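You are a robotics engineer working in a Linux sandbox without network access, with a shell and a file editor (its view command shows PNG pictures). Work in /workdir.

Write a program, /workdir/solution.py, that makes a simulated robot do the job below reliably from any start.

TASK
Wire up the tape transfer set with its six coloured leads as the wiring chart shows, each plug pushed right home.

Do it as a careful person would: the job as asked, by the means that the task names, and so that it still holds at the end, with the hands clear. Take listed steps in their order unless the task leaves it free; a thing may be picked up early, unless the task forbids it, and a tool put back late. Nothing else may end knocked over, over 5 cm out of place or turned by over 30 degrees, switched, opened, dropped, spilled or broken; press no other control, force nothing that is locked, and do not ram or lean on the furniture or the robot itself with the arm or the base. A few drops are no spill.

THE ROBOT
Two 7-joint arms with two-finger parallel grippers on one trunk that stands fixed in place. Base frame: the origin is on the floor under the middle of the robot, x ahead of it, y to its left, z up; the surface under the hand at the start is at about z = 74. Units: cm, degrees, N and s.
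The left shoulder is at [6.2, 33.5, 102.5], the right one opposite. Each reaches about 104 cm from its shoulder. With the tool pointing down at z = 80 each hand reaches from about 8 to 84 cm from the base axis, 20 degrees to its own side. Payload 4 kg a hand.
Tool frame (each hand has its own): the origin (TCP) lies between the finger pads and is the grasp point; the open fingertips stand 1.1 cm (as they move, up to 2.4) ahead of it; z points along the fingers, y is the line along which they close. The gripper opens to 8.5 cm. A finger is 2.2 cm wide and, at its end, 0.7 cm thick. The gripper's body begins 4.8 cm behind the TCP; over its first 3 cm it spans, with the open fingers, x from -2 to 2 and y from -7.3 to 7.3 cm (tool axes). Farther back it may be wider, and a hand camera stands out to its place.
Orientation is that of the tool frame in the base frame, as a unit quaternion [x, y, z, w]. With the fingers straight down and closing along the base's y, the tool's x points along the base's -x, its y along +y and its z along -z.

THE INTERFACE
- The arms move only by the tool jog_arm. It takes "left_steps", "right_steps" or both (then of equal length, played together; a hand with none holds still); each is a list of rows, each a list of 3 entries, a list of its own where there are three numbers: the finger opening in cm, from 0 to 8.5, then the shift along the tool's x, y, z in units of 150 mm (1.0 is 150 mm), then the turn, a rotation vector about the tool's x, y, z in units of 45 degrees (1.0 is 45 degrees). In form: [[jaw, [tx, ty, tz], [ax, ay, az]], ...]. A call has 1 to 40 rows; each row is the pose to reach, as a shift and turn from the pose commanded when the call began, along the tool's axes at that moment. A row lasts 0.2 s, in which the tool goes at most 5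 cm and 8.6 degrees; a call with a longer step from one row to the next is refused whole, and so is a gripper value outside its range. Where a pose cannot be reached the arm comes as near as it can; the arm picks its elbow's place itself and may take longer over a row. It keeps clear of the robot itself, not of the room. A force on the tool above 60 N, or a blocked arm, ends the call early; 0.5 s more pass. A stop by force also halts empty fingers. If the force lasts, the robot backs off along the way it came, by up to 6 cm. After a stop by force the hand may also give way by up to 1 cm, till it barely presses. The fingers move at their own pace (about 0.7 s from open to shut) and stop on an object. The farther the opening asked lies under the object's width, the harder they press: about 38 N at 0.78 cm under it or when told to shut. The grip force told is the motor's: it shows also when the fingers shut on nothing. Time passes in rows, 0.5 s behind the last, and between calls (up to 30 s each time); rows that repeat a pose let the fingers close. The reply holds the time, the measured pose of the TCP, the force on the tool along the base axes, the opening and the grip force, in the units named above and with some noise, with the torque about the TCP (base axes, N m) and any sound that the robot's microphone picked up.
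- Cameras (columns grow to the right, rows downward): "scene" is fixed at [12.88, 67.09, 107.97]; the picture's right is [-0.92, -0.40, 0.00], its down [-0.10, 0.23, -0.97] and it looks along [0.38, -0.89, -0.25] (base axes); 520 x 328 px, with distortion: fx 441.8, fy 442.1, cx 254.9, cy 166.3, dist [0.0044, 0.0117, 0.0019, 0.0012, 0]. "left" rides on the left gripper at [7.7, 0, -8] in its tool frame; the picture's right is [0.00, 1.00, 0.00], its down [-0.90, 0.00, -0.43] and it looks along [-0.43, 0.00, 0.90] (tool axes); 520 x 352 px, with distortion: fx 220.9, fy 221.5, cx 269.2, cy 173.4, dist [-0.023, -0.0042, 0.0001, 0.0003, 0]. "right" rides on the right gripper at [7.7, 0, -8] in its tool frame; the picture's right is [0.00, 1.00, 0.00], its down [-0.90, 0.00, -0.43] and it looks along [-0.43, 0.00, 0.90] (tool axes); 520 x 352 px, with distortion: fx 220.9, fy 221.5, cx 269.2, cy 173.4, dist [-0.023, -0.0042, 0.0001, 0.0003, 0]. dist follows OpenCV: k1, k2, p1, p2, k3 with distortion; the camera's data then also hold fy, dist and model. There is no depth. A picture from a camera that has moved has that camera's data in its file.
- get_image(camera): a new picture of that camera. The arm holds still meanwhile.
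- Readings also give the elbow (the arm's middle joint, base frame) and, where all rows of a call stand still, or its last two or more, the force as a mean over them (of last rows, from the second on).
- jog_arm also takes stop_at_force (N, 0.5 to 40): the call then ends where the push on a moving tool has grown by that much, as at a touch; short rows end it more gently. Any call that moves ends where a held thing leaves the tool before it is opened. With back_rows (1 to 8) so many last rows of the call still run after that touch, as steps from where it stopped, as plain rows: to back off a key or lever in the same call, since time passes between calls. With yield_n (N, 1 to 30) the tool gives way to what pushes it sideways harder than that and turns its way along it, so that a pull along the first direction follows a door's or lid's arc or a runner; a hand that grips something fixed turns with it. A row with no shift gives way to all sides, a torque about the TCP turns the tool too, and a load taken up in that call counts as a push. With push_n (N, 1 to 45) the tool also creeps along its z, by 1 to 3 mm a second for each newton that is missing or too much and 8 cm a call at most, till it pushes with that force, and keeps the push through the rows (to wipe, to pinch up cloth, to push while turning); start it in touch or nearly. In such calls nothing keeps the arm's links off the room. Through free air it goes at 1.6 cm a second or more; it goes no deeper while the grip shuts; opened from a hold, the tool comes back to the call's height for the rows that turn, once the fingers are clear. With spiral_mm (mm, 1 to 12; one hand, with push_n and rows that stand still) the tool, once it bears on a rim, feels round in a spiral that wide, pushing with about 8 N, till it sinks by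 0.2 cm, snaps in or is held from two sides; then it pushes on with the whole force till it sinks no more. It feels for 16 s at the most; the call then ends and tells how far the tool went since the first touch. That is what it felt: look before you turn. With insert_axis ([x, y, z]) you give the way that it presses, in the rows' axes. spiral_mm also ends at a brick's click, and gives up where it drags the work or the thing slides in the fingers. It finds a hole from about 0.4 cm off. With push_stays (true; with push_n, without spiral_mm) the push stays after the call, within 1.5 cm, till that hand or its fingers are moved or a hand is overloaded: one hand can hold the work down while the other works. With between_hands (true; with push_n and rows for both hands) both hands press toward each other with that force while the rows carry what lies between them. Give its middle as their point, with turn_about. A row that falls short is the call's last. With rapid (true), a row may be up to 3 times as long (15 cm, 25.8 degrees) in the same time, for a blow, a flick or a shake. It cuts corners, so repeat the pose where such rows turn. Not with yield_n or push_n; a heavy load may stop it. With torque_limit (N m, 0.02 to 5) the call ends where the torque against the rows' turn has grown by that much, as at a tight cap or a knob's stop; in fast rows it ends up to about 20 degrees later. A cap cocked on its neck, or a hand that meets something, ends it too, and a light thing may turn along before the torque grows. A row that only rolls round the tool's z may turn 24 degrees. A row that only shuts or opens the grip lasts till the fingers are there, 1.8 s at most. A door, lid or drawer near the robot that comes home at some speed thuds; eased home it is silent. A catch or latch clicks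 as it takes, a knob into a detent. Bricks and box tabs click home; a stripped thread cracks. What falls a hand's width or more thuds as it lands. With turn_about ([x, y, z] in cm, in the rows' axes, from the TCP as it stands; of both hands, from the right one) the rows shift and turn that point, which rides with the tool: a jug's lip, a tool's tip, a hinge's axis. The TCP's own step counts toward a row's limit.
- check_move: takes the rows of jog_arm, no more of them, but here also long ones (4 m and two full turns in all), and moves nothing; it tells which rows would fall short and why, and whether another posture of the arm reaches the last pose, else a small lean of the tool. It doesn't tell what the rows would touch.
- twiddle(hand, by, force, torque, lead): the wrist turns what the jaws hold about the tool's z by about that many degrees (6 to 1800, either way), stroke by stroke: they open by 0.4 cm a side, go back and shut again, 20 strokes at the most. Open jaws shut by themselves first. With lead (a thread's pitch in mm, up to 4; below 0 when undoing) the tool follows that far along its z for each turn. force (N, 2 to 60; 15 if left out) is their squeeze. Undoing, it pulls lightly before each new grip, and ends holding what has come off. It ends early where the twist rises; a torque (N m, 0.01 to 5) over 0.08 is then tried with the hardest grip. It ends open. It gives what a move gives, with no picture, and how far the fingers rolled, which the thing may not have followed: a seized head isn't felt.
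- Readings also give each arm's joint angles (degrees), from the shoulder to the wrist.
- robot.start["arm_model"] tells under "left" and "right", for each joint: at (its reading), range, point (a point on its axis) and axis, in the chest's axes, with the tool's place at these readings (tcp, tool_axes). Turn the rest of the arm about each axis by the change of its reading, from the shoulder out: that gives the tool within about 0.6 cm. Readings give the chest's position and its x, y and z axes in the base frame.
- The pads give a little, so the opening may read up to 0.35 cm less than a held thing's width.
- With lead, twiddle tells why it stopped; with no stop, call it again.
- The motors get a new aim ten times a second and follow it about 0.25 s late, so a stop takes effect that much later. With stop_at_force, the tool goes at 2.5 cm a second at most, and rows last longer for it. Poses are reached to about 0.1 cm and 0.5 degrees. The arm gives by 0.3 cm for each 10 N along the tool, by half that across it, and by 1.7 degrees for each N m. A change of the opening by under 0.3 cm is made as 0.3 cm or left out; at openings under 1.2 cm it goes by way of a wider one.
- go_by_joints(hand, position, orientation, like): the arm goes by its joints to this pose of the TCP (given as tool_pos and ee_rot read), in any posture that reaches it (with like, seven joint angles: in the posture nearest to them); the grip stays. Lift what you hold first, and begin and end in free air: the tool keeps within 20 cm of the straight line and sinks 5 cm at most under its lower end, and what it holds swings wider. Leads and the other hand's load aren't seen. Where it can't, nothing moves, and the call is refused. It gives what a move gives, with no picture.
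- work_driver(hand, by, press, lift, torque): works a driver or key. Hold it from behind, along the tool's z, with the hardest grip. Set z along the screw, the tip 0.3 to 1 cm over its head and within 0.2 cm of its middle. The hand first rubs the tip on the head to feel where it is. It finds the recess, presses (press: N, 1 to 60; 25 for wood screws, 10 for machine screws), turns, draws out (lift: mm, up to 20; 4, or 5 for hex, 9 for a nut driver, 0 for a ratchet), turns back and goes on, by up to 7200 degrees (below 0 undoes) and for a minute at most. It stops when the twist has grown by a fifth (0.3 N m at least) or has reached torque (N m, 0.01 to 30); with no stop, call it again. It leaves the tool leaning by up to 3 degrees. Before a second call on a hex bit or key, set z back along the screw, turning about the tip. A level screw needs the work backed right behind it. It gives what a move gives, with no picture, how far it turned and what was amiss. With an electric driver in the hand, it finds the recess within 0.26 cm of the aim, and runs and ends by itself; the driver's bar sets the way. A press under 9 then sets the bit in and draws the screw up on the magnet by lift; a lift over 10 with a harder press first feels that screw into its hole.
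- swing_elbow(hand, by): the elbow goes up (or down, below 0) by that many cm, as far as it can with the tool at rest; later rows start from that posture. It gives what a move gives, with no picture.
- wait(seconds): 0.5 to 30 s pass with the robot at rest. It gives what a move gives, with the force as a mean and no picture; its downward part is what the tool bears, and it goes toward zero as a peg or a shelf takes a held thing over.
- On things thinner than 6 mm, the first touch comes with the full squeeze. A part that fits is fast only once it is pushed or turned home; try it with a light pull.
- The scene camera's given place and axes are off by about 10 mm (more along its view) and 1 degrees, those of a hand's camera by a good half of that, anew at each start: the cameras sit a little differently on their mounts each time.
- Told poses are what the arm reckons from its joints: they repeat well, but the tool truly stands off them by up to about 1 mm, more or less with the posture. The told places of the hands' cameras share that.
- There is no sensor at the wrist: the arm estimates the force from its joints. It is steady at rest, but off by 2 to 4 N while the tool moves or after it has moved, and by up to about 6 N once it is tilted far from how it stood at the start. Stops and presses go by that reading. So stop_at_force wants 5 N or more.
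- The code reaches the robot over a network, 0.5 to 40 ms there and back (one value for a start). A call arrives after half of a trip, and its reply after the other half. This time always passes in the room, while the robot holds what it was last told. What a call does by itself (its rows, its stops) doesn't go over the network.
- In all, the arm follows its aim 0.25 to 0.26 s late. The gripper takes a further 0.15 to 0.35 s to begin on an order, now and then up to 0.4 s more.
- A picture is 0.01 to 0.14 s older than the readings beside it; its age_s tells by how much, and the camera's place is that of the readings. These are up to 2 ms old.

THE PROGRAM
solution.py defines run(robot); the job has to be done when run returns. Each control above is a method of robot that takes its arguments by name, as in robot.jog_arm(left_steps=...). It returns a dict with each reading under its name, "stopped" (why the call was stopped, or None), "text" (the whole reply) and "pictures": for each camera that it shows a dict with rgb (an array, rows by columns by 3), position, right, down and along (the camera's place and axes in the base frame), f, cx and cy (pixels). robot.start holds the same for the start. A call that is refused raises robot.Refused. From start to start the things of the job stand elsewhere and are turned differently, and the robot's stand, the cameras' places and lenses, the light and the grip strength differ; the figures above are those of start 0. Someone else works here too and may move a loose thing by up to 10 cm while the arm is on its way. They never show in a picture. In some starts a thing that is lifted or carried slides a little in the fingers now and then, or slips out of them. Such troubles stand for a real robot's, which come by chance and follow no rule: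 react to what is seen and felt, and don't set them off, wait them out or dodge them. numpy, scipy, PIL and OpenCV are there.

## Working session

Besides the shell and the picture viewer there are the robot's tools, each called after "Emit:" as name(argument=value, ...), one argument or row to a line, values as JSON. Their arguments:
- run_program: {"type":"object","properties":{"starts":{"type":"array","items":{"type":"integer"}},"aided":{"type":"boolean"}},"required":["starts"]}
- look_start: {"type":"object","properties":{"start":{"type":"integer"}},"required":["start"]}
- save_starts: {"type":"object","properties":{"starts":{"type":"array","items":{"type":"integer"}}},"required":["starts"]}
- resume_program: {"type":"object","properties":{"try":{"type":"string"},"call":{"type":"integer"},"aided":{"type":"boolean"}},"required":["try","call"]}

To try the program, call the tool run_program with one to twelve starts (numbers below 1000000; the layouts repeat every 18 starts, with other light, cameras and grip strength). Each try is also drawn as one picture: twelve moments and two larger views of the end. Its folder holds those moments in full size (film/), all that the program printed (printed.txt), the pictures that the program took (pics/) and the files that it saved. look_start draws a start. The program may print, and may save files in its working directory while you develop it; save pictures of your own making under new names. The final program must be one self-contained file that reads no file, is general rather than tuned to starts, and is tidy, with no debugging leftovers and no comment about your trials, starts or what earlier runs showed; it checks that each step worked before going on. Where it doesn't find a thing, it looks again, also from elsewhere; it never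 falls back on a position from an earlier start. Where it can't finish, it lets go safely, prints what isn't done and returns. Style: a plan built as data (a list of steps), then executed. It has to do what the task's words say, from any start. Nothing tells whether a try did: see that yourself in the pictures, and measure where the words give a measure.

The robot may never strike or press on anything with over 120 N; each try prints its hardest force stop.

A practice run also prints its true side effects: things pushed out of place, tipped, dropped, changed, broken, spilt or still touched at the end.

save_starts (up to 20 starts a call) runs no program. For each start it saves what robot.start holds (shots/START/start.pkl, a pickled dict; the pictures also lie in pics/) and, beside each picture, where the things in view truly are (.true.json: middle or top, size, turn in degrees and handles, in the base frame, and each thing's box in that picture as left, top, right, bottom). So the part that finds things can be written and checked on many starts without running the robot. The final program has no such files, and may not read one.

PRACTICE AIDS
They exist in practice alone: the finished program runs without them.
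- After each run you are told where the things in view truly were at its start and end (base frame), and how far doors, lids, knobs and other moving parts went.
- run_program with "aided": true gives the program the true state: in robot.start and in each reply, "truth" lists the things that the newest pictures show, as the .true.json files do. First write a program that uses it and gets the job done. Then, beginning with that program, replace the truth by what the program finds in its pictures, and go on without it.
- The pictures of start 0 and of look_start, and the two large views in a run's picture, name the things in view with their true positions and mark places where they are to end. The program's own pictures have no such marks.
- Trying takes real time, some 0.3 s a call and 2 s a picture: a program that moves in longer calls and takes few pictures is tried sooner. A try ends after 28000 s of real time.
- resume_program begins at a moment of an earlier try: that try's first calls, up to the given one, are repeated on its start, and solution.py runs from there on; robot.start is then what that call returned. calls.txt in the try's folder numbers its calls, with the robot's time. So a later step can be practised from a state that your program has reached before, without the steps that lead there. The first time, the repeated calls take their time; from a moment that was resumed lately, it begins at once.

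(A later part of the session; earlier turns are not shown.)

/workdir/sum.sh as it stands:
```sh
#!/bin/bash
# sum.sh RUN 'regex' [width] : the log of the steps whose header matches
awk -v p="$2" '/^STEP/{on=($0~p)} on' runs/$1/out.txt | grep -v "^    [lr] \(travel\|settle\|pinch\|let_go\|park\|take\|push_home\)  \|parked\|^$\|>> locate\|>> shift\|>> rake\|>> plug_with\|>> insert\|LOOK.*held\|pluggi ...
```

Emit:
run_program(
  starts=[516,606,607,610,601,611,614,605,624,625,628,612],
  aided=true,
)

```text
start 516: the program ran to its end; ended at 1015 s after 681 calls; force stops 0; side effects: none; picture: runs/027_start516/film.png
truly, at the start (base frame, cm): yellow lead middle [47.8, 11.4, 74.3]; yellow plug middle [46.7, 35.5, 74.6], turned 2.0 degrees; yellow plug middle [48.6, -12.7, 74.6], turned -178.0 degrees; white lead middle [31.8, 7.0, 74.5]; white plug middle [35.9, 30.3, 74.6], turned -6.0 degrees; white plug middle [19.3, -11.9, 74.7], turned 119.0 degrees; red lead middle [28.3, 13.6, 74.3]; red plug middle [31.6, 37.6, 74.6], turned -8.0 degrees; red plug middle [24.8, -10.3, 74.6], turned 172.0 degrees; grey lead middle [44.0, 3.8, 74.4]; grey plug middle [49.0, 27.4, 74.6], turned -15.0 degrees; grey plug middle [39.1, -19.7, 74.6], turned 167.0 degrees; green lead middle [29.5, -8.9, 74.2]; green plug middle [29.4, 15.3, 74.5], turned -3.0 degrees; green plug middle [32.2, -33.1, 74.5], turned -175.0 degrees; blue lead middle [39.6, -9.6, 74.2]
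truly, at the end (base frame, cm): yellow lead middle [37.5, 21.8, 76.0]; yellow plug middle [50.0, 28.1, 78.0], turned -91.0 degrees; yellow plug middle [50.1, 15.5, 78.0], turned -90.0 degrees; white lead middle [37.6, 18.0, 75.9]; white plug middle [50.0, 24.7, 78.0], turned -91.0 degrees; white plug middle [50.1, 12.1, 78.0], turned -88.0 degrees; red lead middle [37.6, 15.0, 76.0]; red plug middle [50.1, 21.3, 78.0], turned -90.0 degrees; red plug middle [50.1, 8.7, 78.0], turned -90.0 degrees; grey lead middle [38.7, -5.8, 75.7]; grey plug middle [50.1, 4.5, 78.0], turned -90.0 degrees; grey plug middle [50.1, -12.5, 78.0], turned -90.0 degrees; green lead middle [38.2, -7.8, 75.9]; green plug middle [50.3, 0.5, 78.0], turned -90.0 degrees; green plug middle [50.3, -17.5, 78.0], turned -90.0 degrees; blue lead middle [38.9, -15.4, 75.9]

start 606: the program ran to its end; ended at 1062 s after 710 calls; force stops 0; side effects: none; picture: runs/027_start606/film.png
truly, at the start (base frame, cm): yellow lead middle [47.8, 11.4, 74.3]; yellow plug middle [46.7, 35.5, 74.6], turned 2.0 degrees; yellow plug middle [48.6, -12.7, 74.6], turned -178.0 degrees; white lead middle [31.8, 7.0, 74.5]; white plug middle [35.9, 30.3, 74.6], turned -6.0 degrees; white plug middle [19.3, -11.9, 74.7], turned 119.0 degrees; red lead middle [28.3, 13.6, 74.3]; red plug middle [31.6, 37.6, 74.6], turned -8.0 degrees; red plug middle [24.8, -10.3, 74.6], turned 172.0 degrees; grey lead middle [44.0, 3.8, 74.4]; grey plug middle [48.9, 27.4, 74.6], turned -15.0 degrees; grey plug middle [39.1, -19.7, 74.6], turned 167.0 degrees; green lead middle [29.5, -8.9, 74.2]; green plug middle [29.4, 15.4, 74.5], turned -3.0 degrees; green plug middle [32.2, -33.0, 74.5], turned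 -175.0 degrees; blue lead middle [39.6, -9.6, 74.2]
truly, at the end (base frame, cm): yellow lead middle [37.6, 21.6, 76.0]; yellow plug middle [50.1, 28.1, 78.0], turned -90.0 degrees; yellow plug middle [50.1, 15.5, 78.0], turned -90.0 degrees; white lead middle [37.7, 18.0, 75.9]; white plug middle [50.1, 24.7, 78.0], turned -91.0 degrees; white plug middle [50.1, 12.1, 78.0], turned -89.0 degrees; red lead middle [37.6, 15.0, 76.0]; red plug middle [50.1, 21.3, 78.0], turned -91.0 degrees; red plug middle [50.1, 8.7, 78.0], turned -90.0 degrees; grey lead middle [38.2, -4.0, 75.8]; grey plug middle [50.1, 4.5, 78.0], turned -90.0 degrees; grey plug middle [50.1, -12.5, 78.0], turned -90.0 degrees; green lead middle [38.7, -9.2, 75.7]; green plug middle [50.3, 0.5, 78.0], turned -90.0 degrees; green plug middle [50.3, -17.5, 78.0], turned -90.0 degrees; blue lead middle [38.9, -15.2, 75.8]

start 607: the program ran to its end; ended at 2851 s after 1810 calls; force stops 0; side effects: none; picture: runs/027_start607/film.png
truly, at the start (base frame, cm): yellow lead middle [47.4, -0.7, 74.3]; yellow plug middle [47.2, 23.4, 74.6], turned 1.0 degrees; yellow plug middle [50.8, -24.3, 74.6], turned -158.0 degrees; white lead middle [33.1, -3.7, 74.3]; white plug middle [30.8, 20.3, 74.6], turned 5.0 degrees; white plug middle [35.2, -27.8, 74.6], turned -175.0 degrees; red lead middle [38.4, -3.1, 74.3]; red plug middle [38.3, 21.0, 74.6], turned 0.0 degrees; red plug middle [38.4, -27.3, 74.6], turned -180.0 degrees; grey lead middle [48.6, -9.2, 74.3]; grey plug middle [49.8, 14.5, 74.5], turned -7.0 degrees; grey plug middle [46.7, -32.9, 74.5], turned 170.0 degrees; green lead middle [32.9, -18.0, 74.2]; green plug middle [31.5, 6.3, 74.5], turned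 3.0 degrees; green plug middle [34.3, -42.3, 74.5], turned -177.0 degrees; blue lead middle [50.7, -19.0, 74.4]
truly, at the end (base frame, cm): yellow lead middle [42.9, 10.2, 76.1]; yellow plug middle [55.1, 18.1, 78.0], turned -90.0 degrees; yellow plug middle [55.1, 5.5, 78.1], turned -91.0 degrees; white lead middle [42.8, 7.9, 75.7]; white plug middle [55.0, 14.7, 78.0], turned -91.0 degrees; white plug middle [55.1, 2.1, 77.9], turned -89.0 degrees; red lead middle [42.8, 5.6, 75.6]; red plug middle [55.1, 11.3, 78.0], turned -90.0 degrees; red plug middle [55.1, -1.3, 77.9], turned -89.0 degrees; grey lead middle [43.4, -17.0, 76.0]; grey plug middle [54.9, -5.5, 78.0], turned -89.0 degrees; grey plug middle [55.0, -22.5, 78.0], turned -89.0 degrees; green lead middle [43.2, -18.0, 76.1]; green plug middle [55.3, -9.5, 78.0], turned -90.0 degrees; green plug middle [55.4, -27.5, 78.0], turned -90.0 degrees; blue lead middle [30.1, -33.5, 74.8]
CRASH ^^^^^^^^^^^^^^^^^^^^^^^^^^^^
  File "solution.py", line 1478, in g
    t = max(x.reply['time_s'] for x in job.arms.values()); assert t < CAP, 'cap'; log('\nSTEP', s.action.__name__, *a, 'n=%d' % n, 't', t)
                                                                  ^^^^^^^
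AssertionError: cap

start 610: the program ran to its end; ended at 967 s after 636 calls; force stops 0; side effects: none; picture: runs/027_start610/film.png
truly, at the start (base frame, cm): yellow lead middle [43.8, 11.9, 74.3]; yellow plug middle [41.4, 35.9, 74.6], turned 2.0 degrees; yellow plug middle [44.9, -12.1, 74.6], turned 180.0 degrees; white lead middle [40.7, 3.0, 74.3]; white plug middle [43.1, 27.0, 74.7], turned -3.0 degrees; white plug middle [37.0, -20.8, 74.6], turned 173.0 degrees; red lead middle [41.4, 14.3, 74.3]; red plug middle [46.2, 37.8, 74.6], turned -5.0 degrees; red plug middle [36.4, -9.2, 74.6], turned 168.0 degrees; grey lead middle [49.0, 5.0, 74.3]; grey plug middle [46.9, 29.0, 74.6], turned 11.0 degrees; grey plug middle [49.0, -19.0, 74.5], turned 179.0 degrees; green lead middle [32.6, -10.0, 74.2]; green plug middle [31.6, 14.3, 74.5], turned 2.0 degrees; green plug middle [33.6, -34.3, 74.5], turned -178.0 degrees; blue lead middle [47.1, 12.9, 74.3]
truly, at the end (base frame, cm): yellow lead middle [44.4, 17.8, 76.0]; yellow plug middle [55.1, 28.1, 78.0], turned -91.0 degrees; yellow plug middle [55.1, 15.5, 78.0], turned -88.0 degrees; white lead middle [44.0, 14.9, 76.0]; white plug middle [55.1, 24.7, 78.0], turned -90.0 degrees; white plug middle [55.1, 12.1, 78.0], turned -89.0 degrees; red lead middle [42.9, 15.3, 75.9]; red plug middle [55.1, 21.3, 78.0], turned -91.0 degrees; red plug middle [55.1, 8.7, 78.0], turned -90.0 degrees; grey lead middle [44.0, -6.6, 75.8]; grey plug middle [55.1, 4.5, 78.0], turned -90.0 degrees; grey plug middle [55.1, -12.5, 78.0], turned -89.0 degrees; green lead middle [43.1, -7.7, 76.0]; green plug middle [55.3, 0.5, 78.0], turned -90.0 degrees; green plug middle [55.3,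 -17.5, 78.0], turned -90.0 degrees; blue lead middle [44.4, -13.7, 75.7]

start 601: the program ran to its end; ended at 1181 s after 772 calls; force stops 0; side effects: none; picture: runs/027_start601/film.png
truly, at the start (base frame, cm): yellow lead middle [45.8, -1.6, 74.3]; yellow plug middle [53.0, 21.3, 74.6], turned -27.0 degrees; yellow plug middle [41.7, -25.3, 74.6], turned 170.0 degrees; white lead middle [34.7, 9.1, 74.3]; white plug middle [38.0, 33.0, 74.6], turned -8.0 degrees; white plug middle [31.2, -14.8, 74.6], turned 172.0 degrees; red lead middle [49.5, 5.0, 74.3]; red plug middle [46.9, 28.9, 74.6], turned 6.0 degrees; red plug middle [49.9, -19.1, 74.6], turned -177.0 degrees; grey lead middle [54.4, -11.2, 74.3]; grey plug middle [54.4, 12.9, 74.5], turned 0.0 degrees; grey plug middle [54.4, -35.3, 74.5], turned 180.0 degrees; green lead middle [39.0, -4.3, 74.2]; green plug middle [44.3, 19.5, 74.5], turned -13.0 degrees; green plug middle [33.8, -28.1, 74.5], turned 167.0 degrees; blue lead middle [47.2, -9.3, 74.4]
truly, at the end (base frame, cm): yellow lead middle [49.7, 11.3, 75.8]; yellow plug middle [60.0, 23.0, 78.0], turned -88.0 degrees; yellow plug middle [60.1, 10.4, 78.0], turned -87.0 degrees; white lead middle [49.9, 9.0, 75.8]; white plug middle [60.1, 19.7, 78.0], turned -90.0 degrees; white plug middle [60.1, 7.0, 78.0], turned -87.0 degrees; red lead middle [48.3, 8.4, 75.9]; red plug middle [60.1, 16.3, 78.0], turned -90.0 degrees; red plug middle [60.1, 3.7, 78.0], turned -89.0 degrees; grey lead middle [48.6, -10.6, 75.6]; grey plug middle [60.1, -0.5, 78.0], turned -90.0 degrees; grey plug middle [60.1, -17.5, 78.0], turned -90.0 degrees; green lead middle [48.2, -12.6, 75.9]; green plug middle [60.3, -4.5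, 78.0], turned -90.0 degrees; green plug middle [60.3, -22.5, 78.0], turned -90.0 degrees; blue lead middle [48.8, -20.9, 75.8]

start 611: the program ran to its end; ended at 1265 s after 827 calls; force stops 0; side effects: none; picture: runs/027_start611/film.png
truly, at the start (base frame, cm): yellow lead middle [45.1, -10.6, 74.3]; yellow plug middle [42.7, 13.4, 74.6], turned 5.0 degrees; yellow plug middle [48.7, -34.5, 74.6], turned -167.0 degrees; white lead middle [27.8, -19.8, 74.3]; white plug middle [29.1, 4.4, 74.6], turned -3.0 degrees; white plug middle [26.4, -43.9, 74.6], turned 177.0 degrees; red lead middle [35.7, -3.9, 74.3]; red plug middle [38.4, -27.9, 74.6], turned -173.0 degrees; grey lead middle [51.6, -18.7, 74.3]; grey plug middle [49.8, 5.3, 74.5], turned 4.0 degrees; grey plug middle [53.3, -42.8, 74.5], turned -176.0 degrees; green lead middle [34.5, -13.2, 74.3]; green plug middle [37.8, 10.8, 74.5], turned -18.0 degrees; green plug middle [34.1, -37.5, 74.5], turned 180.0 degrees; blue lead middle [44.8, -30.1, 74.2]; blue plug middle [39.3, -6.6, 74.4], turned 13.0 degrees
truly, at the end (base frame, cm): yellow lead middle [44.3, -2.7, 75.8]; yellow plug middle [55.0, 8.1, 78.0], turned -89.0 degrees; yellow plug middle [55.1, -4.5, 78.0], turned -90.0 degrees; white lead middle [42.8, -2.2, 75.8]; white plug middle [55.1, 4.7, 78.0], turned -90.0 degrees; white plug middle [55.1, -7.9, 78.0], turned -89.0 degrees; red lead middle [42.7, -4.4, 75.8]; red plug middle [55.1, 1.3, 78.0], turned -90.0 degrees; red plug middle [55.1, -11.3, 78.0], turned -90.0 degrees; grey lead middle [43.6, -25.6, 75.9]; grey plug middle [55.1, -15.5, 78.0], turned -90.0 degrees; grey plug middle [55.1, -32.5, 78.0], turned -90.0 degrees; green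 lead middle [43.7, -30.8, 76.3]; green plug middle [55.4, -19.5, 78.0], turned 90.0 degrees; green plug middle [55.4, -37.5, 78.0], turned 90.0 degrees; blue lead middle [43.9, -34.4, 75.9]

start 614: the program ran to its end; ended at 1084 s after 735 calls; force stops 0; side effects: none; picture: runs/027_start614/film.png
truly, at the start (base frame, cm): yellow lead middle [52.7, -2.6, 74.3]; yellow plug middle [54.6, 21.5, 74.6], turned -3.0 degrees; yellow plug middle [48.9, -26.4, 74.6], turned 166.0 degrees; white lead middle [32.5, -4.8, 74.3]; white plug middle [34.2, 19.3, 74.6], turned -4.0 degrees; white plug middle [30.5, -28.9, 74.6], turned 176.0 degrees; red lead middle [47.9, 0.1, 74.3]; red plug middle [48.6, 24.3, 74.6], turned -2.0 degrees; red plug middle [47.0, -24.0, 74.6], turned 178.0 degrees; grey lead middle [54.0, -13.8, 74.3]; grey plug middle [55.4, 10.3, 74.7], turned -1.0 degrees; grey plug middle [52.5, -37.8, 74.5], turned 177.0 degrees; green lead middle [39.9, -0.1, 74.2]; green plug middle [40.4, 24.3, 74.5], turned -1.0 degrees; green plug middle [39.4, -24.4, 74.5], turned 179.0 degrees; blue lead middle [43.3, -10.6, 74.2]
truly, at the end (base frame, cm): yellow lead middle [43.1, 9.4, 75.9]; yellow plug middle [55.1, 18.1, 78.0], turned -90.0 degrees; yellow plug middle [55.1, 5.5, 78.0], turned -90.0 degrees; white lead middle [42.6, 8.8, 75.9]; white plug middle [55.0, 14.7, 78.0], turned -91.0 degrees; white plug middle [55.1, 2.1, 78.0], turned -90.0 degrees; red lead middle [42.6, 5.6, 76.1]; red plug middle [55.1, 11.4, 78.0], turned -91.0 degrees; red plug middle [55.1, -1.3, 78.0], turned -90.0 degrees; grey lead middle [43.7, -15.8, 75.6]; grey plug middle [55.1, -5.5, 78.0], turned -90.0 degrees; grey plug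 middle [55.1, -22.5, 77.9], turned -89.0 degrees; green lead middle [43.2, -18.0, 75.9]; green plug middle [55.3, -9.5, 78.0], turned -90.0 degrees; green plug middle [55.3, -27.5, 78.0], turned -90.0 degrees; blue lead middle [43.9, -25.7, 75.8]

start 605: the program ran to its end; ended at 1181 s after 746 calls; force stops 0; side effects: none; picture: runs/027_start605/film.png
truly, at the start (base frame, cm): yellow lead middle [47.7, -15.9, 74.3]; yellow plug middle [46.3, 8.2, 74.6], turned 3.0 degrees; yellow plug middle [48.9, -40.0, 74.6], turned -177.0 degrees; white lead middle [33.2, -7.5, 74.3]; white plug middle [35.2, 16.6, 74.6], turned -5.0 degrees; white plug middle [31.1, -31.5, 74.6], turned 175.0 degrees; red lead middle [42.7, -19.9, 74.3]; red plug middle [41.9, 4.2, 74.6], turned 2.0 degrees; red plug middle [43.5, -44.1, 74.6], turned -178.0 degrees; grey lead middle [56.5, -18.1, 74.3]; grey plug middle [57.8, 5.9, 74.5], turned -1.0 degrees; grey plug middle [54.8, -42.1, 74.5], turned 175.0 degrees; green lead middle [35.0, -28.9, 74.2]; green plug middle [36.9, -4.6, 74.5], turned -4.0 degrees; green plug middle [33.1, -53.1, 74.5], turned 175.0 degrees; blue lead middle [58.9, -28.5, 74.2]
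truly, at the end (base frame, cm): yellow lead middle [48.4, -0.7, 75.9]; yellow plug middle [60.1, 8.1, 78.0], turned -90.0 degrees; yellow plug middle [60.1, -4.5, 78.0], turned -90.0 degrees; white lead middle [47.7, -0.8, 76.1]; white plug middle [60.1, 4.7, 78.0], turned -90.0 degrees; white plug middle [60.1, -7.9, 78.0], turned -90.0 degrees; red lead middle [47.6, -4.9, 75.9]; red plug middle [60.1, 1.3, 78.0], turned -90.0 degrees; red plug middle [60.0, -11.3, 78.0], turned -90.0 degrees; grey lead middle [48.5, -26.0, 75.9]; grey plug middle [60.1, -15.5, 78.0], turned -90.0 degrees; grey plug middle [60.1, -32.5, 78.0], turned -90.0 degrees; green lead middle [48.2, -27.1, 75.9]; green plug middle [60.2, -19.5, 78.0], turned -90.0 degrees; green plug middle [60.4, -37.5, 78.0], turned -90.0 degrees; blue lead middle [48.9, -35.7, 75.8]

start 624: the program ran to its end; ended at 1101 s after 736 calls; force stops 0; side effects: none; picture: runs/027_start624/film.png
truly, at the start (base frame, cm): yellow lead middle [47.8, 11.4, 74.3]; yellow plug middle [46.7, 35.5, 74.6], turned 2.0 degrees; yellow plug middle [48.6, -12.7, 74.6], turned -178.0 degrees; white lead middle [31.8, 7.0, 74.5]; white plug middle [35.9, 30.3, 74.6], turned -6.0 degrees; white plug middle [19.3, -11.9, 74.7], turned 119.0 degrees; red lead middle [28.3, 13.6, 74.3]; red plug middle [31.6, 37.6, 74.6], turned -8.0 degrees; red plug middle [24.8, -10.3, 74.6], turned 172.0 degrees; grey lead middle [44.0, 3.8, 74.4]; grey plug middle [49.0, 27.4, 74.6], turned -15.0 degrees; grey plug middle [39.1, -19.7, 74.6], turned 167.0 degrees; green lead middle [29.5, -8.9, 74.2]; green plug middle [29.4, 15.3, 74.5], turned -3.0 degrees; green plug middle [32.2, -33.1, 74.5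], turned -175.0 degrees; blue lead middle [39.6, -9.6, 74.2]
truly, at the end (base frame, cm): yellow lead middle [38.3, 18.6, 76.0]; yellow plug middle [50.1, 28.0, 78.0], turned -88.0 degrees; yellow plug middle [50.0, 15.4, 78.0], turned -87.0 degrees; white lead middle [38.2, 16.3, 75.9]; white plug middle [50.1, 24.7, 78.0], turned -91.0 degrees; white plug middle [50.0, 12.0, 78.0], turned -87.0 degrees; red lead middle [37.9, 13.2, 75.8]; red plug middle [50.1, 21.3, 78.0], turned -90.0 degrees; red plug middle [50.0, 8.7, 78.0], turned -89.0 degrees; grey lead middle [38.7, -5.7, 75.6]; grey plug middle [50.1, 4.5, 78.0], turned -90.0 degrees; grey plug middle [50.1, -12.5, 78.0], turned -90.0 degrees; green lead middle [38.2, -7.8, 75.9]; green plug middle [50.3, 0.5, 78.0], turned -90.0 degrees; green plug middle [50.3, -17.5, 78.0], turned -90.0 degrees; blue lead middle [38.8, -15.4, 75.9]

start 625: the program ran to its end; ended at 1852 s after 1261 calls; force stops 0; side effects: none; picture: runs/027_start625/film.png
truly, at the start (base frame, cm): yellow lead middle [47.4, -0.7, 74.3]; yellow plug middle [47.3, 23.4, 74.6], turned 1.0 degrees; yellow plug middle [50.8, -24.3, 74.6], turned -158.0 degrees; white lead middle [33.1, -3.8, 74.3]; white plug middle [30.8, 20.3, 74.6], turned 5.0 degrees; white plug middle [35.2, -27.8, 74.6], turned -175.0 degrees; red lead middle [38.4, -3.2, 74.3]; red plug middle [38.3, 21.0, 74.6], turned 0.0 degrees; red plug middle [38.4, -27.3, 74.6], turned -180.0 degrees; grey lead middle [48.6, -9.2, 74.3]; grey plug middle [49.9, 14.5, 74.5], turned -7.0 degrees; grey plug middle [46.7, -33.0, 74.5], turned 170.0 degrees; green lead middle [32.9, -18.0, 74.2]; green plug middle [31.5, 6.3, 74.5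], turned 3.0 degrees; green plug middle [34.3, -42.3, 74.5], turned -177.0 degrees; blue lead middle [50.7, -19.1, 74.4]
truly, at the end (base frame, cm): yellow lead middle [45.1, 12.2, 76.1]; yellow plug middle [55.0, 18.1, 78.0], turned -91.0 degrees; yellow plug middle [55.1, 5.5, 78.0], turned 90.0 degrees; white lead middle [43.8, 10.8, 75.7]; white plug middle [55.1, 14.7, 78.0], turned -91.0 degrees; white plug middle [55.1, 2.1, 78.0], turned -89.0 degrees; red lead middle [44.5, 8.8, 75.8]; red plug middle [55.1, 11.3, 78.0], turned -91.0 degrees; red plug middle [55.1, -1.3, 78.0], turned -90.0 degrees; grey lead middle [44.3, -16.5, 75.9]; grey plug middle [55.0, -5.4, 77.9], turned -94.0 degrees; grey plug middle [55.1, -22.6, 78.0], turned -88.0 degrees; green lead middle [43.3, -20.5, 75.8]; green plug middle [55.3, -9.5, 78.0], turned -90.0 degrees; green plug middle [55.2, -27.5, 78.0], turned -90.0 degrees; blue lead middle [44.7, -23.1, 75.9]

start 628: the program ran to its end; ended at 1247 s after 827 calls; force stops 0; side effects: none; picture: runs/027_start628/film.png
truly, at the start (base frame, cm): yellow lead middle [43.8, 11.9, 74.3]; yellow plug middle [41.4, 35.9, 74.6], turned 2.0 degrees; yellow plug middle [44.9, -12.1, 74.6], turned 180.0 degrees; white lead middle [40.7, 3.0, 74.3]; white plug middle [43.1, 27.0, 74.7], turned -3.0 degrees; white plug middle [37.0, -20.8, 74.6], turned 173.0 degrees; red lead middle [41.4, 14.3, 74.3]; red plug middle [46.2, 37.8, 74.6], turned -5.0 degrees; red plug middle [36.4, -9.2, 74.6], turned 168.0 degrees; grey lead middle [49.0, 5.0, 74.3]; grey plug middle [46.9, 29.0, 74.6], turned 11.0 degrees; grey plug middle [49.0, -19.0, 74.5], turned 179.0 degrees; green lead middle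 [32.6, -10.0, 74.2]; green plug middle [31.6, 14.3, 74.5], turned 2.0 degrees; green plug middle [33.6, -34.3, 74.5], turned -178.0 degrees; blue lead middle [47.1, 12.9, 74.3]
truly, at the end (base frame, cm): yellow lead middle [43.4, 18.5, 76.1]; yellow plug middle [55.1, 28.1, 78.0], turned -90.0 degrees; yellow plug middle [55.1, 15.5, 78.0], turned -90.0 degrees; white lead middle [43.2, 16.7, 76.0]; white plug middle [55.1, 24.7, 78.0], turned -91.0 degrees; white plug middle [55.1, 12.1, 78.0], turned -89.0 degrees; red lead middle [43.0, 16.4, 76.0]; red plug middle [55.1, 21.3, 78.0], turned -90.0 degrees; red plug middle [55.1, 8.7, 78.0], turned -90.0 degrees; grey lead middle [43.7, -5.6, 75.7]; grey plug middle [55.1, 4.5, 78.0], turned -90.0 degrees; grey plug middle [55.0, -12.5, 78.0], turned -89.0 degrees; green lead middle [43.2, -7.7, 75.9]; green plug middle [55.3, 0.5, 78.0], turned -90.0 degrees; green plug middle [55.3, -17.5, 78.0], turned -90.0 degrees; blue lead middle [43.9, -15.4, 75.8]

start 612: the program ran to its end; ended at 977 s after 653 calls; force stops 0; side effects: none; picture: runs/027_start612/film.png
truly, at the start (base frame, cm): yellow lead middle [42.8, -9.7, 74.4]; yellow plug middle [39.1, 14.1, 74.6], turned 8.0 degrees; yellow plug middle [46.4, -33.6, 74.6], turned -171.0 degrees; white lead middle [21.2, -18.5, 74.3]; white plug middle [20.3, 5.7, 74.6], turned 2.0 degrees; white plug middle [21.9, -42.6, 74.6], turned -178.0 degrees; red lead middle [30.6, -13.1, 74.3]; red plug middle [26.9, 10.8, 74.6], turned 9.0 degrees; red plug middle [34.0, -37.0, 74.6], turned -171.0 degrees; grey lead middle [42.6, -19.6, 74.3]; grey plug middle [44.4, 4.5, 74.5], turned -4.0 degrees; grey plug middle [40.9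, -43.6, 74.5], turned 176.0 degrees; green lead middle [31.0, -32.4, 74.2]; green plug middle [27.2, -8.4, 74.5], turned 15.0 degrees; blue lead middle [36.8, -20.3, 74.2]; blue plug middle [37.3, 3.8, 74.4], turned -1.0 degrees
truly, at the end (base frame, cm): yellow lead middle [38.0, -0.6, 76.1]; yellow plug middle [50.1, 8.1, 78.0], turned -90.0 degrees; yellow plug middle [50.1, -4.5, 78.0], turned -90.0 degrees; white lead middle [37.7, -0.4, 76.0]; white plug middle [50.1, 4.7, 78.0], turned -90.0 degrees; white plug middle [50.1, -7.9, 78.0], turned -89.0 degrees; red lead middle [37.7, -4.9, 75.8]; red plug middle [50.0, 1.3, 78.0], turned -90.0 degrees; red plug middle [50.1, -11.3, 78.0], turned -90.0 degrees; grey lead middle [38.6, -25.6, 75.7]; grey plug middle [50.1, -15.5, 78.0], turned -90.0 degrees; grey plug middle [50.0, -32.5, 77.9], turned -89.0 degrees; green lead middle [38.2, -27.8, 75.9]; green plug middle [50.4, -19.5, 78.0], turned -90.0 degrees; green plug middle [50.4, -37.5, 78.0], turned -90.0 degrees; blue lead middle [38.9, -35.2, 75.8]
```

```bash
cd /workdir; grep -h "^DONE\|^AGAIN" runs/027_start607/out.txt | awk '{printf "%s; ", $0}' | sed 's/took //g' | cut -c1-4500; echo; echo; grep -h "^DONE\|^AGAIN" runs/027_start625/out.txt | awk '{printf "%s; ", $0}' | sed 's/took //g'| cut -c1-3500
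```

```text
DONE find_sockets 0 68; AGAIN pull_aside grey 0 39; DONE pull_aside blue 0 7; AGAIN pull_aside green 0 35; DONE pull_aside grey 1 5; DONE pull_aside green 1 5; DONE draw_out red 0 9; DONE draw_out white 0 5; DONE draw_out yellow 0 5; DONE plug_in red left 0 41; AGAIN plug_in white left 0 9; DONE plug_in yellow left 0 48; AGAIN plug_in white left 1 24; AGAIN plug_in white left 2 29; AGAIN plug_in white left 3 13; DONE plug_in white left 4 55; AGAIN plug_in yellow right 0 9; DONE plug_in white right 0 46; DONE pull_aside grey 0 7; AGAIN pull_aside blue 0 34; DONE pull_aside green 0 5; DONE pull_aside blue 1 5; DONE plug_in red right 0 43; DONE pull_aside grey 0 7; DONE pull_aside blue 0 5; DONE pull_aside green 0 5; AGAIN plug_in yellow right 1 32; AGAIN plug_in yellow right 2 19; AGAIN plug_in yellow right 3 26; AGAIN plug_in yellow right 4 25; AGAIN plug_in yellow right 5 19; AGAIN plug_in yellow right 6 26; AGAIN plug_in yellow right 7 17; AGAIN plug_in yellow right 8 50; AGAIN plug_in yellow right 9 29; DONE plug_in yellow right 10 44; AGAIN pull_aside grey 0 34; DONE pull_aside blue 0 5; DONE pull_aside green 0 5; DONE pull_aside grey 1 5; DONE draw_out grey 0 11; DONE draw_out blue 0 5; DONE draw_out green 0 5; AGAIN plug_in blue left 0 5; DONE plug_in green left 0 44; AGAIN plug_in grey left 0 4; AGAIN plug_in blue left 1 34; AGAIN plug_in blue left 2 50; AGAIN plug_in blue left 3 26; AGAIN plug_in grey left 1 40; AGAIN plug_in grey left 2 42; AGAIN plug_in grey left 3 128; AGAIN plug_in blue left 4 28; AGAIN plug_in blue left 5 40; AGAIN plug_in blue left 6 37; AGAIN plug_in grey left 4 31; AGAIN plug_in grey left 5 31; DONE plug_in grey left 6 55; AGAIN plug_in blue left 7 65; AGAIN plug_in blue left 8 94; AGAIN plug_in blue left 9 74; AGAIN plug_in blue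 left 10 55; AGAIN plug_in blue left 11 78; AGAIN plug_in blue left 12 90; AGAIN plug_in blue left 13 113; AGAIN plug_in blue left 14 68; AGAIN plug_in blue left 15 107; AGAIN plug_in grey right 0 24; AGAIN plug_in green right 0 20; AGAIN plug_in blue right 0 38; DONE plug_in grey right 1 44; AGAIN plug_in green right 1 45; DONE plug_in green right 2 78; AGAIN plug_in blue right 1 40; AGAIN plug_in blue right 2 64; AGAIN plug_in blue right 3 68; AGAIN plug_in blue right 4 61; AGAIN plug_in blue right 5 46; AGAIN plug_in blue right 6 64; 


DONE find_sockets 0 67; AGAIN pull_aside grey 0 41; DONE pull_aside blue 0 7; AGAIN pull_aside green 0 37; DONE pull_aside grey 1 5; DONE pull_aside green 1 5; DONE draw_out red 0 9; DONE draw_out white 0 5; DONE draw_out yellow 0 5; DONE plug_in red left 0 44; DONE plug_in white left 0 46; AGAIN plug_in yellow left 0 4; AGAIN plug_in yellow left 1 10; AGAIN plug_in yellow left 2 30; DONE plug_in yellow left 3 44; AGAIN plug_in yellow right 0 9; AGAIN plug_in white right 0 5; DONE plug_in red right 0 47; DONE pull_aside grey 0 7; AGAIN pull_aside blue 0 34; DONE pull_aside green 0 5; DONE pull_aside blue 1 5; AGAIN plug_in yellow right 1 25; AGAIN plug_in yellow right 2 86; AGAIN plug_in yellow right 3 18; AGAIN plug_in white right 1 30; DONE plug_in white right 2 46; AGAIN pull_aside grey 0 34; DONE pull_aside blue 0 6; DONE pull_aside green 0 5; DONE pull_aside grey 1 5; AGAIN plug_in yellow right 4 37; AGAIN plug_in yellow right 5 32; AGAIN plug_in yellow right 6 20; AGAIN plug_in yellow right 7 19; AGAIN plug_in yellow right 8 22; AGAIN plug_in yellow right 9 34; AGAIN plug_in yellow right 10 37; AGAIN plug_in yellow right 11 27; AGAIN plug_in yellow right 12 67; AGAIN plug_in yellow right 13 152; AGAIN plug_in yellow right 14 18;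 AGAIN plug_in yellow right 15 28; DONE draw_out grey 0 31; DONE draw_out blue 0 5; DONE draw_out green 0 5; AGAIN plug_in blue left 0 5; DONE plug_in green left 0 47; AGAIN plug_in grey left 0 15; AGAIN plug_in blue left 1 29; DONE plug_in blue left 2 47; AGAIN plug_in grey left 1 58; DONE plug_in grey left 2 44; DONE plug_in grey right 0 48; DONE plug_in green right 0 50; DONE plug_in blue right 0 39; DONE confirm yellow left 0 13; AGAIN confirm yellow right 0 23; DONE confirm white left 0 7; DONE confirm white right 0 2; DONE confirm red left 0 2; DONE confirm red right 0 2; DONE confirm grey left 0 8; DONE confirm grey right 0 2; DONE confirm green left 0 2; DONE confirm green right 0 2; DONE confirm blue left 0 2; DONE confirm blue right 0 3; AGAIN confirm yellow right 1 59; DONE confirm yellow right 2 42; DONE confirm yellow left 0 7; DONE confirm yellow right 0 2; DONE confirm white left 0 2; DONE confirm white right 0 2; DONE confirm red left 0 2; DONE confirm red right 0 2; DONE confirm grey left 0 8; DONE confirm grey right 0 2; DONE confirm green left 0 2; DONE confirm green right 0 2; DONE confirm blue left 0 2; DONE confirm blue right 0 3; DONE clear_hands 0 4; 
```

View /workdir/runs/027_start607/film.png

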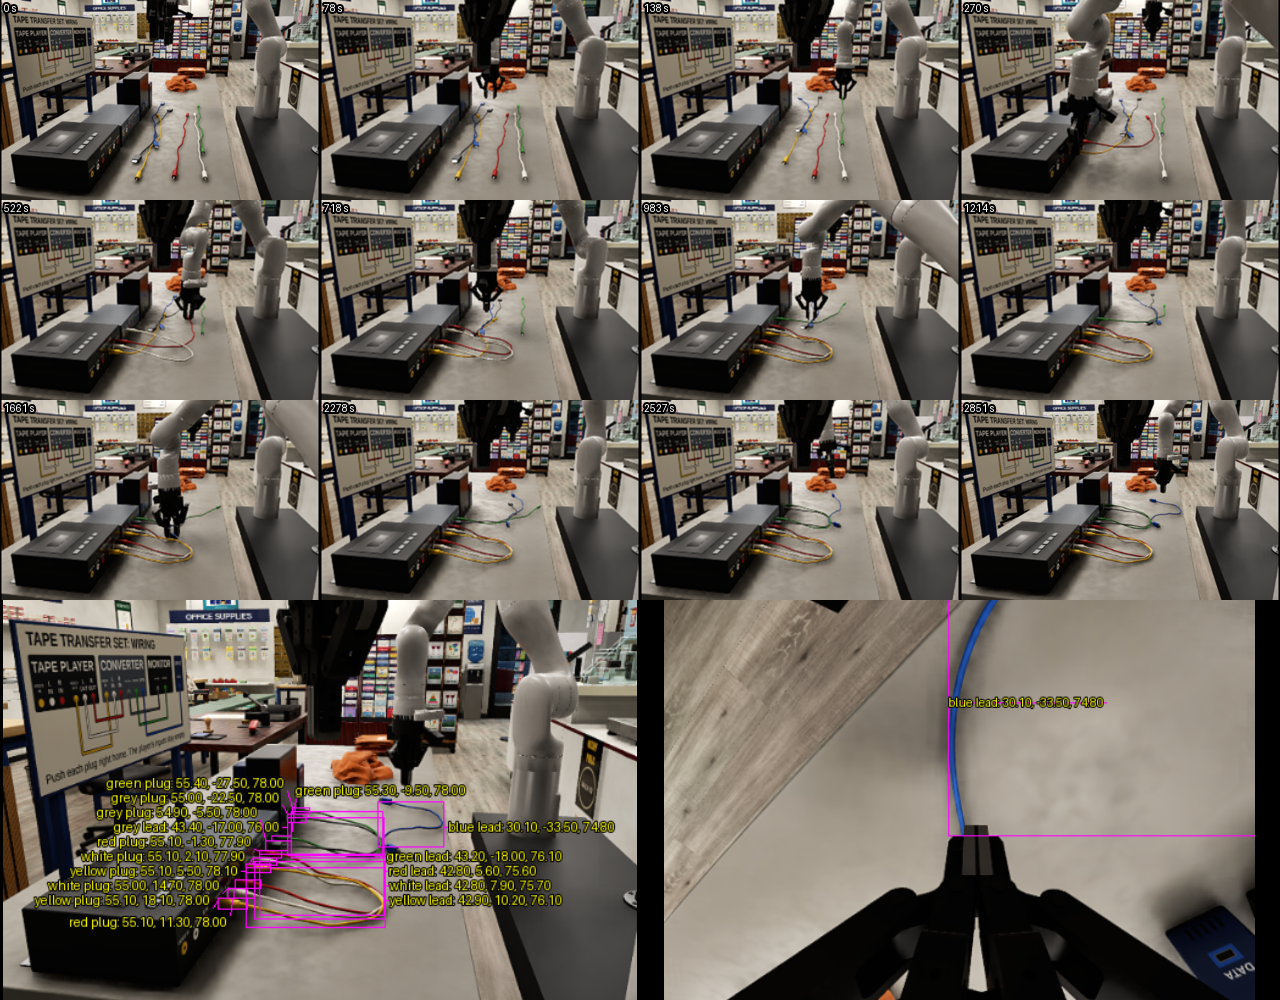

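```bash
cd /workdir && ./sum.sh 027_start607 'plug_in blue left n=([1-9]|10) ' 150 | grep -v "loose_plugs\|cord_grip\|carrying_grip" | head -150 | cut -c1-150
```

```text
STEP plug_in blue left n=1 t 971.8
 < locate [1, blue, left] -> Plug(blue, [-12.73 -31.82], 98.34, 0.75)
 hindrance [Plug(blue, [-12.73 -31.82], 98.34, 0.75)] -> more
 hindrance [Plug(blue, [-12.73 -31.82], 98.34, 0.75)] -> more
>> slide [Plug(blue, [-12.73 -31.82], 98.34, 0.75)]
 laying_pose [Plug(blue, [-12.73 -31.82], 98.34, 0.75), Grip(left, [-12.69 -32.12 77.2 98.34 0. 0. ], 0.00, 1.65, 0.80), [-12.73 -31.82]] -> [-16.96 -
 < slide [Plug(blue, [-12.73 -31.82], 98.34, 0.75)] -> False
 laying_pose [Plug(blue, [-12.73 -31.82], 98.34, 0.75), Grip(left, [-12.18 -35.88 76.4 98.34 0. 0. ], 1.50, 0.45, 0.45), [-12.73 -31.82]] -> [-16.45 -
 hover [Grip(left, [-12.18 -35.88 76.4 98.34 0. 0. ], 1.50, 0.45, 0.45), None] -> Grip(left, [-12.18 -35.88 76.4 98.34 0. 0. ], 1.50, 0.45, 0.45)
 take [Grip(left, [-12.18 -35.88 76.4 98.34 0. 0. ], 1.50, 0.45, 0.45), .] -> True
 l drag [-16.45 -32.88 78.9 98.34 0. 0. ] e [0.02 -0.03 0.04 0.08 -0.16 0.01] F [-0.4 -0.5 0. ] w 0.31 q t 1000.0
 l lay_down [-16.45 -32.88 76.55 98.34 0. 0. ] e [0. -0.02 -0. 0.08 -0.16 0.01] F [-0.7 1. 0.5] w 0.31 q t 1001.7
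 < shift [Plug(blue, [-12.73 -31.82], 98.34, 0.75), Grip(left, [-12.18 -35.88 76.4 98.34 0. 0. ], 1.50, 0.45, 0.45), [-12.73 -31.82]] -> True
AGAIN plug_in blue left 1 took 34
STEP plug_in blue left n=2 t 1005.9
 < locate [2, blue, left] -> Plug(blue, [-17.59 -28.91], 104.28, 0.88)
 hindrance [Plug(blue, [-17.59 -28.91], 104.28, 0.88)] -> more
 hindrance [Plug(blue, [-17.59 -28.91], 104.28, 0.88)] -> more
 hindrance [Plug(blue, [-17.59 -28.91], 104.28, 0.88)] -> more
>> slide [Plug(blue, [-17.59 -28.91], 104.28, 0.88)]
 laying_pose [Plug(blue, [-17.59 -28.91], 104.28, 0.88), Grip(left, [-17.52 -29.2 77.2 104.28 0. 0. ], 0.00, 1.65, 0.80), [-17.59 -28.91]] -> [-20.93 
 < slide [Plug(blue, [-17.59 -28.91], 104.28, 0.88)] -> False
>> tug [blue, left, 2]
 hover [Grip(left, [-15.9 -36.8 76.4 90. 0. 0. ], 1.50, 0.45, 0.45)] -> Grip(left, [-15.9 -36.8 76.4 90. 0. 0. ], 1.50, 0.45, 0.45)
 take [Grip(left, [-15.9 -36.8 76.4 90. 0. 0. ], 1.50, 0.45, 0.45), .] -> True
 l drag [-20.64 -42.67 78.9 90. 0. 0. ] e [-0.01 -0.05 -0.05 -0.18 0.16 -0.16] F [-1.9 1.2 -0.9] w 0.53 q t 1049.8
 l lay_down [-20.64 -42.67 76.55 90. 0. 0. ] e [-0.02 -0.03 -0.08 -0.18 0.24 -0.24] F [-0.3 0.2 2. ] w 0.53 q t 1051.5
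 < tug [blue, left, 2] -> True
AGAIN plug_in blue left 2 took 50
STEP plug_in blue left n=3 t 1055.9
 < locate [3, blue, left] -> Plug(blue, [-21.31 -34.61], 97.09, 0.85)
 hindrance [Plug(blue, [-21.31 -34.61], 97.09, 0.85)] -> cord
 hindrance [Plug(blue, [-21.31 -34.61], 97.09, 0.85)] -> cord
 hindrance [Plug(blue, [-21.31 -34.61], 97.09, 0.85)] -> cord
 hindrance [Plug(blue, [-21.31 -34.61], 97.09, 0.85)] -> cord
 laying_pose [Plug(blue, [-21.31 -34.61], 97.09, 0.85), Grip(left, [-21.28 -34.91 76.85 97.09 0. 0. ], 2.65, 1.65, 0.80), [-21.31 -34.61]] -> [-25.89 
L141  hover [Grip(left, [-21.28 -34.91 76.85 97.09 0. 0. ], 2.65, 1.65, 0.80), Plug(blue, [-21.31 -34.61], 97.09, 0.85)] -> Grip(left, [-21.13 -34.89 
 take [Grip(left, [-21.13 -34.89 76.85 97.8 0. 0. ], 2.65, 1.65, 0.80), .] -> False
 < shift [Plug(blue, [-21.31 -34.61], 97.09, 0.85), Grip(left, [-21.28 -34.91 76.85 97.09 0. 0. ], 2.65, 1.65, 0.80), [-21.31 -34.61]] -> True
AGAIN plug_in blue left 3 took 26
STEP plug_in blue left n=4 t 1293.0
 < locate [4, blue, left] -> Plug(blue, [-23.43 -42.32], 94.19, 0.85)
 hindrance [Plug(blue, [-23.43 -42.32], 94.19, 0.85)] -> more
 hindrance [Plug(blue, [-23.43 -42.32], 94.19, 0.85)] -> more
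 hindrance [Plug(blue, [-23.43 -42.32], 94.19, 0.85)] -> more
>> slide [Plug(blue, [-23.43 -42.32], 94.19, 0.85)]
 laying_pose [Plug(blue, [-23.43 -42.32], 94.19, 0.85), Grip(left, [-23.41 -42.62 77.2 94.19 0. 0. ], 0.00, 1.65, 0.80), [-23.43 -42.32]] -> [-27.98 -
 < slide [Plug(blue, [-23.43 -42.32], 94.19, 0.85)] -> False
 l rake [-22.88 -51.73 78.55 90. 0. -12. ] e [-0.04 -0.01 0.03 0.18 -0.35 -0.02] F [-1.6 0.7 -0.1] w 0.0 q t 1314.9
 l rake [-22.88 -51.73 76.55 90. 0. -12. ] e [-0.04 0.04 -0.01 0.08 -0.17 -0.01] F [-0.9 1.2 -0.1] w 0.0 q t 1317.0
 l rake [-26.37 -51.73 76.55 90. 0. -12. ] e [-0.02 -0.04 0.09 0.18 -0.35 -0.02] F [-1.2 -0.1 0.1] w 0.0 q t 1319.3
 l rake [-25.87 -51.73 82.55 90. 0. -12. ] e [-0.02 -0.01 0.11 0.18 -0.35 -0.02] F [-0.2 0.8 0.7] w 0.0 q t 1320.9
 < rake [Plug(blue, [-23.43 -42.32], 94.19, 0.85), 8] -> True
AGAIN plug_in blue left 4 took 28
STEP plug_in blue left n=5 t 1320.9
 < locate [5, blue, left] -> Plug(blue, [-25. -42.23], 80.33, 0.77)
 hindrance [Plug(blue, [-25. -42.23], 80.33, 0.77)] -> cord
 hindrance [Plug(blue, [-25. -42.23], 80.33, 0.77)] -> cord
 hindrance [Plug(blue, [-25. -42.23], 80.33, 0.77)] -> cord
>> slide [Plug(blue, [-25. -42.23], 80.33, 0.77)]
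 laying_pose [Plug(blue, [-25. -42.23], 80.33, 0.77), Grip(left, [-25.05 -42.52 77.2 80.33 0. 0. ], 0.00, 1.65, 0.80), [-25. -42.23]] -> [-26.97 -35.5
 < slide [Plug(blue, [-25. -42.23], 80.33, 0.77)] -> False
 hindrance [Plug(blue, [-25. -42.23], 80.33, 0.77)] -> cord
 laying_pose [Plug(blue, [-25. -42.23], 80.33, 0.77), Grip(left, [-25.05 -42.52 76.85 80.33 0. 0. ], 2.65, 1.65, 0.80), [-25. -42.23]] -> [-26.97 -35.
L172  hover [Grip(left, [-25.05 -42.52 76.85 80.33 0. 0. ], 2.65, 1.65, 0.80), Plug(blue, [-25. -42.23], 80.33, 0.77)] -> Grip(left, [-24.95 -42.62 76
 take [Grip(left, [-24.95 -42.62 76.85 82.18 0. 0. ], 2.65, 1.65, 0.80), .] -> False
 < shift [Plug(blue, [-25. -42.23], 80.33, 0.77), Grip(left, [-25.05 -42.52 76.85 80.33 0. 0. ], 2.65, 1.65, 0.80), [-25. -42.23]] -> True
AGAIN plug_in blue left 5 took 40
STEP plug_in blue left n=6 t 1361.3
 < locate [6, blue, left] -> Plug(blue, [-26.15 -42.3 ], 96.52, 0.96)
 hindrance [Plug(blue, [-26.15 -42.3 ], 96.52, 0.96)] -> cord
 hindrance [Plug(blue, [-26.15 -42.3 ], 96.52, 0.96)] -> cord
 hindrance [Plug(blue, [-26.15 -42.3 ], 96.52, 0.96)] -> cord
>> slide [Plug(blue, [-26.15 -42.3 ], 96.52, 0.96)]
 laying_pose [Plug(blue, [-26.15 -42.3 ], 96.52, 0.96), Grip(left, [-26.12 -42.6 77.2 96.52 0. 0. ], 0.00, 1.65, 0.80), [-26.15 -42.3 ]] -> [-24.04 -3
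L175  hover [Grip(left, [-26.12 -42.6 77.2 96.52 0. 0. ], 0.00, 1.65, 0.80), Plug(blue, [-26.15 -42.3 ], 96.52, 0.96)] -> Grip(left, [-25.96 -42.58 77
 l slide [-25.96 -42.58 78.7 96.44 0. 0. ] e [0.18 0.07 -0.3 0.36 0.16 -0.01] F [-0.4 2.5 -0.2] w 0.0 q t 1387.1
 l slide [-25.96 -42.58 76.95 96.44 0. 0. ] e [-0.06 -0.02 0.3 -0.13 -0.27 -0.39] F [-2.8 2.5 5.7] w 0.0 q t 1391.8
 l slide [-24.04 -35.6 77. 81.52 0. 0. ] e [-0.09 -0.2 0.27 0.19 -0.45 -0.52] F [-1.9 -1.8 4.7] w 0.0 q t 1397.0
 l slide [-24.04 -35.6 83. 81.52 0. 0. ] e [-0.11 0.02 0.01 0.19 0.04 -0.49] F [-0.4 0.9 0. ] w 0.0 q t 1398.4
 < slide [Plug(blue, [-26.15 -42.3 ], 96.52, 0.96)] -> True
AGAIN plug_in blue left 6 took 37
STEP plug_in blue left n=7 t 1515.1
 < locate [7, blue, left] -> Plug(blue, [-15.34 -21.22], 135.86, 0.99)
 hindrance [Plug(blue, [-15.34 -21.22], 135.86, 0.99)] -> nothing
 hindrance [Plug(blue, [-15.34 -21.22], 135.86, 0.99)] -> nothing
 hindrance [Plug(blue, [-15.34 -21.22], 135.86, 0.99)] -> nothing
L188  hover [Grip(left, [-14.88 -21.66 76.53 135.86 8. 0. ], 2.65, 1.65, 0.80), Plug(blue, [-15.34 -21.22], 135.86, 0.99)] -> Grip(left, [-14.67 -21.6
 take [Grip(left, [-14.67 -21.61 76.53 136.54 8. 0. ], 2.65, 1.65, 0.80), .] -> True
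 l plug_with [-3.88 -31.3 82.37 0. 8. 0. ] e [0.05 -0.03 -0.01 -0. 0.02 0.23] F [-0.4 1.5 -1.9] w 1.68 q t 1544.9
 l feel_in [-3.38 -31.3 80.17 0. 8. 0. ] e [0.11 0.05 0. -0. 0.02 0.23] F [-0.5 1. 0.5] w 1.68 q t 1546.3
 push_home [left, [-2.88 -31.3 80.17 0. 8. 0. ], 0.90] -> amiss
 l plug_with [-3.88 -31.3 80.17 0. 8. 0. ] e [1.44 0.01 0.02 0.38 1.4 -0.72] F [20.2 -7.7 -6. ] w 1.68 q t 1565.8
 l plug_with [-14.67 -21.61 78.58 136.54 8. 0. ] e [-0.05 0.01 -0.04 -0.05 -0.46 0.29] F [-1.6 1.2 -1.1] w 1.73 q t 1574.5
 l lay_down [-14.67 -21.61 76.68 136.54 8. 0. ] e [-0.05 0.02 -0.07 -0.05 -0.46 0.29] F [-2.9 1.7 -0.2] w 1.73 q t 1576.0
 < plug_with [Grip(left, [-14.67 -21.61 76.53 136.54 8. 0. ], 2.65, 1.65, 0.80), blue, left] -> None
 < insert [Plug(blue, [-15.34 -21.22], 135.86, 0.99), .] -> True
AGAIN plug_in blue left 7 took 65
STEP plug_in blue left n=8 t 1580.2
 < locate [8, blue, left] -> Plug(blue, [-14.99 -19.97], 131.00, 0.37)
 hindrance [Plug(blue, [-14.99 -19.97], 131.00, 0.37)] -> more
 hindrance [Plug(blue, [-14.99 -19.97], 131.00, 0.37)] -> more
L205  hover [Grip(left, [-14.58 -20.45 76.53 131. 8. 0. ], 2.65, 1.65, 0.80), Plug(blue, [-14.99 -19.97], 131.00, 0.37)] -> Grip(left, [-14.45 -20.34 
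 l pinch_flat [-14.45 -20.34 77.07 131.08 8. 0. ] e [-0. 0.04 -0. 0.24 -0.2 0. ] F [-1.6 1. 0.7] w 2.69 q t 1662.2
 l pinch_flat [-14.45 -20.34 77.07 131.08 8. 0. ] e [-0.01 0.03 -0. 0.24 -0.2 0. ] F [-1.7 1. 0.7] w 1.49 q t 1664.0
 l pinch_flat [-14.45 -20.34 76.87 131.08 8. 0. ] e [-0. 0.03 0.02 0.23 -0.15 -0.1 ] F [-2.1 0.8 0.1] w 1.49 q t 1664.9
 l pinch_flat [-14.45 -20.34 76.67 131.08 8. 0. ] e [0.01 0. -0.01 0.23 -0.15 -0.1 ] F [-2.1 0.4 0.8] w 1.49 q t 1665.8
 l pinch_flat [-14.45 -20.34 76.47 131.08 8. 0. ] e [0.03 -0.05 0.1 0.23 -0.15 -0.1 ] F [-2. 0.4 3.3] w 1.49 q t 1666.7
 l pinch_flat [-14.45 -20.34 76.47 131.08 8. 0. ] e [0.15 0.09 0.11 0.23 -0.15 -0.1 ] F [-1.2 1.7 2.5] w 0.89 q t 1668.5
 l pinch_flat [-14.3 -20.25 76.58 131.32 7.85 -0.1 ] e [-0.02 0. -0.02 0.52 0.06 0.12] F [-2.6 1.1 -0.2] w 0.89 q t 1669.4
 take [Grip(left, [-14.45 -20.34 76.53 131.08 8. 0. ], 2.65, 1.65, 0.80), .] -> False
 < insert [Plug(blue, [-14.99 -19.97], 131.00, 0.37), .] -> True
AGAIN plug_in blue left 8 took 94
STEP plug_in blue left n=9 t 1673.7
>> tug [blue, left, 9]
 hover [Grip(left, [-16.8 -42.2 76.4 90. 0. 0. ], 1.50, 0.45, 0.45)] -> Grip(left, [-16.8 -42.2 76.4 90. 0. 0. ], 1.50, 0.45, 0.45)
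 take [Grip(left, [-16.8 -42.2 76.4 90. 0. 0. ], 1.50, 0.45, 0.45), .] -> True
 l drag FAIL [-23.29 -48.18 78.9 90. 0. 0. ] e [2.88 4.43 0.04 0.63 0.32 -0.49] F [1.9 4.2 0.5] w 0.53 q [62 62 -3 52 3 67 25] stopped in row 18 (left
 l lay_down [-20.41 -43.75 76.55 90.63 0.32 -0.49] e [-0.05 0.16 0.01 -0.49 -0.16 0.16] F [3.4 5.5 0.4] w 0.53 q t 1742.9
 < tug [blue, left, 9] -> True
 < locate [9, blue, left] -> None
AGAIN plug_in blue left 9 took 74
STEP plug_in blue left n=10 t 1747.9
 < locate [10, blue, left] -> Plug(blue, [-14.13 -22.37], 124.83, 0.35)
 hindrance [Plug(blue, [-14.13 -22.37], 124.83, 0.35)] -> more
 hindrance [Plug(blue, [-14.13 -22.37], 124.83, 0.35)] -> more
>> slide [Plug(blue, [-14.13 -22.37], 124.83, 0.35)]
 laying_pose [Plug(blue, [-14.13 -22.37], 124.83, 0.35), Grip(left, [-13.95 -22.62 77.2 124.83 0. 0. ], 0.00, 1.65, 0.80), [-14.13 -22.37]] -> [-16.05
L228  hover [Grip(left, [-13.95 -22.62 77.2 124.83 0. 0. ], 0.00, 1.65, 0.80), Plug(blue, [-14.13 -22.37], 124.83, 0.35)] -> None
 < slide [Plug(blue, [-14.13 -22.37], 124.83, 0.35)] -> True
AGAIN plug_in blue left 10 took 55
```

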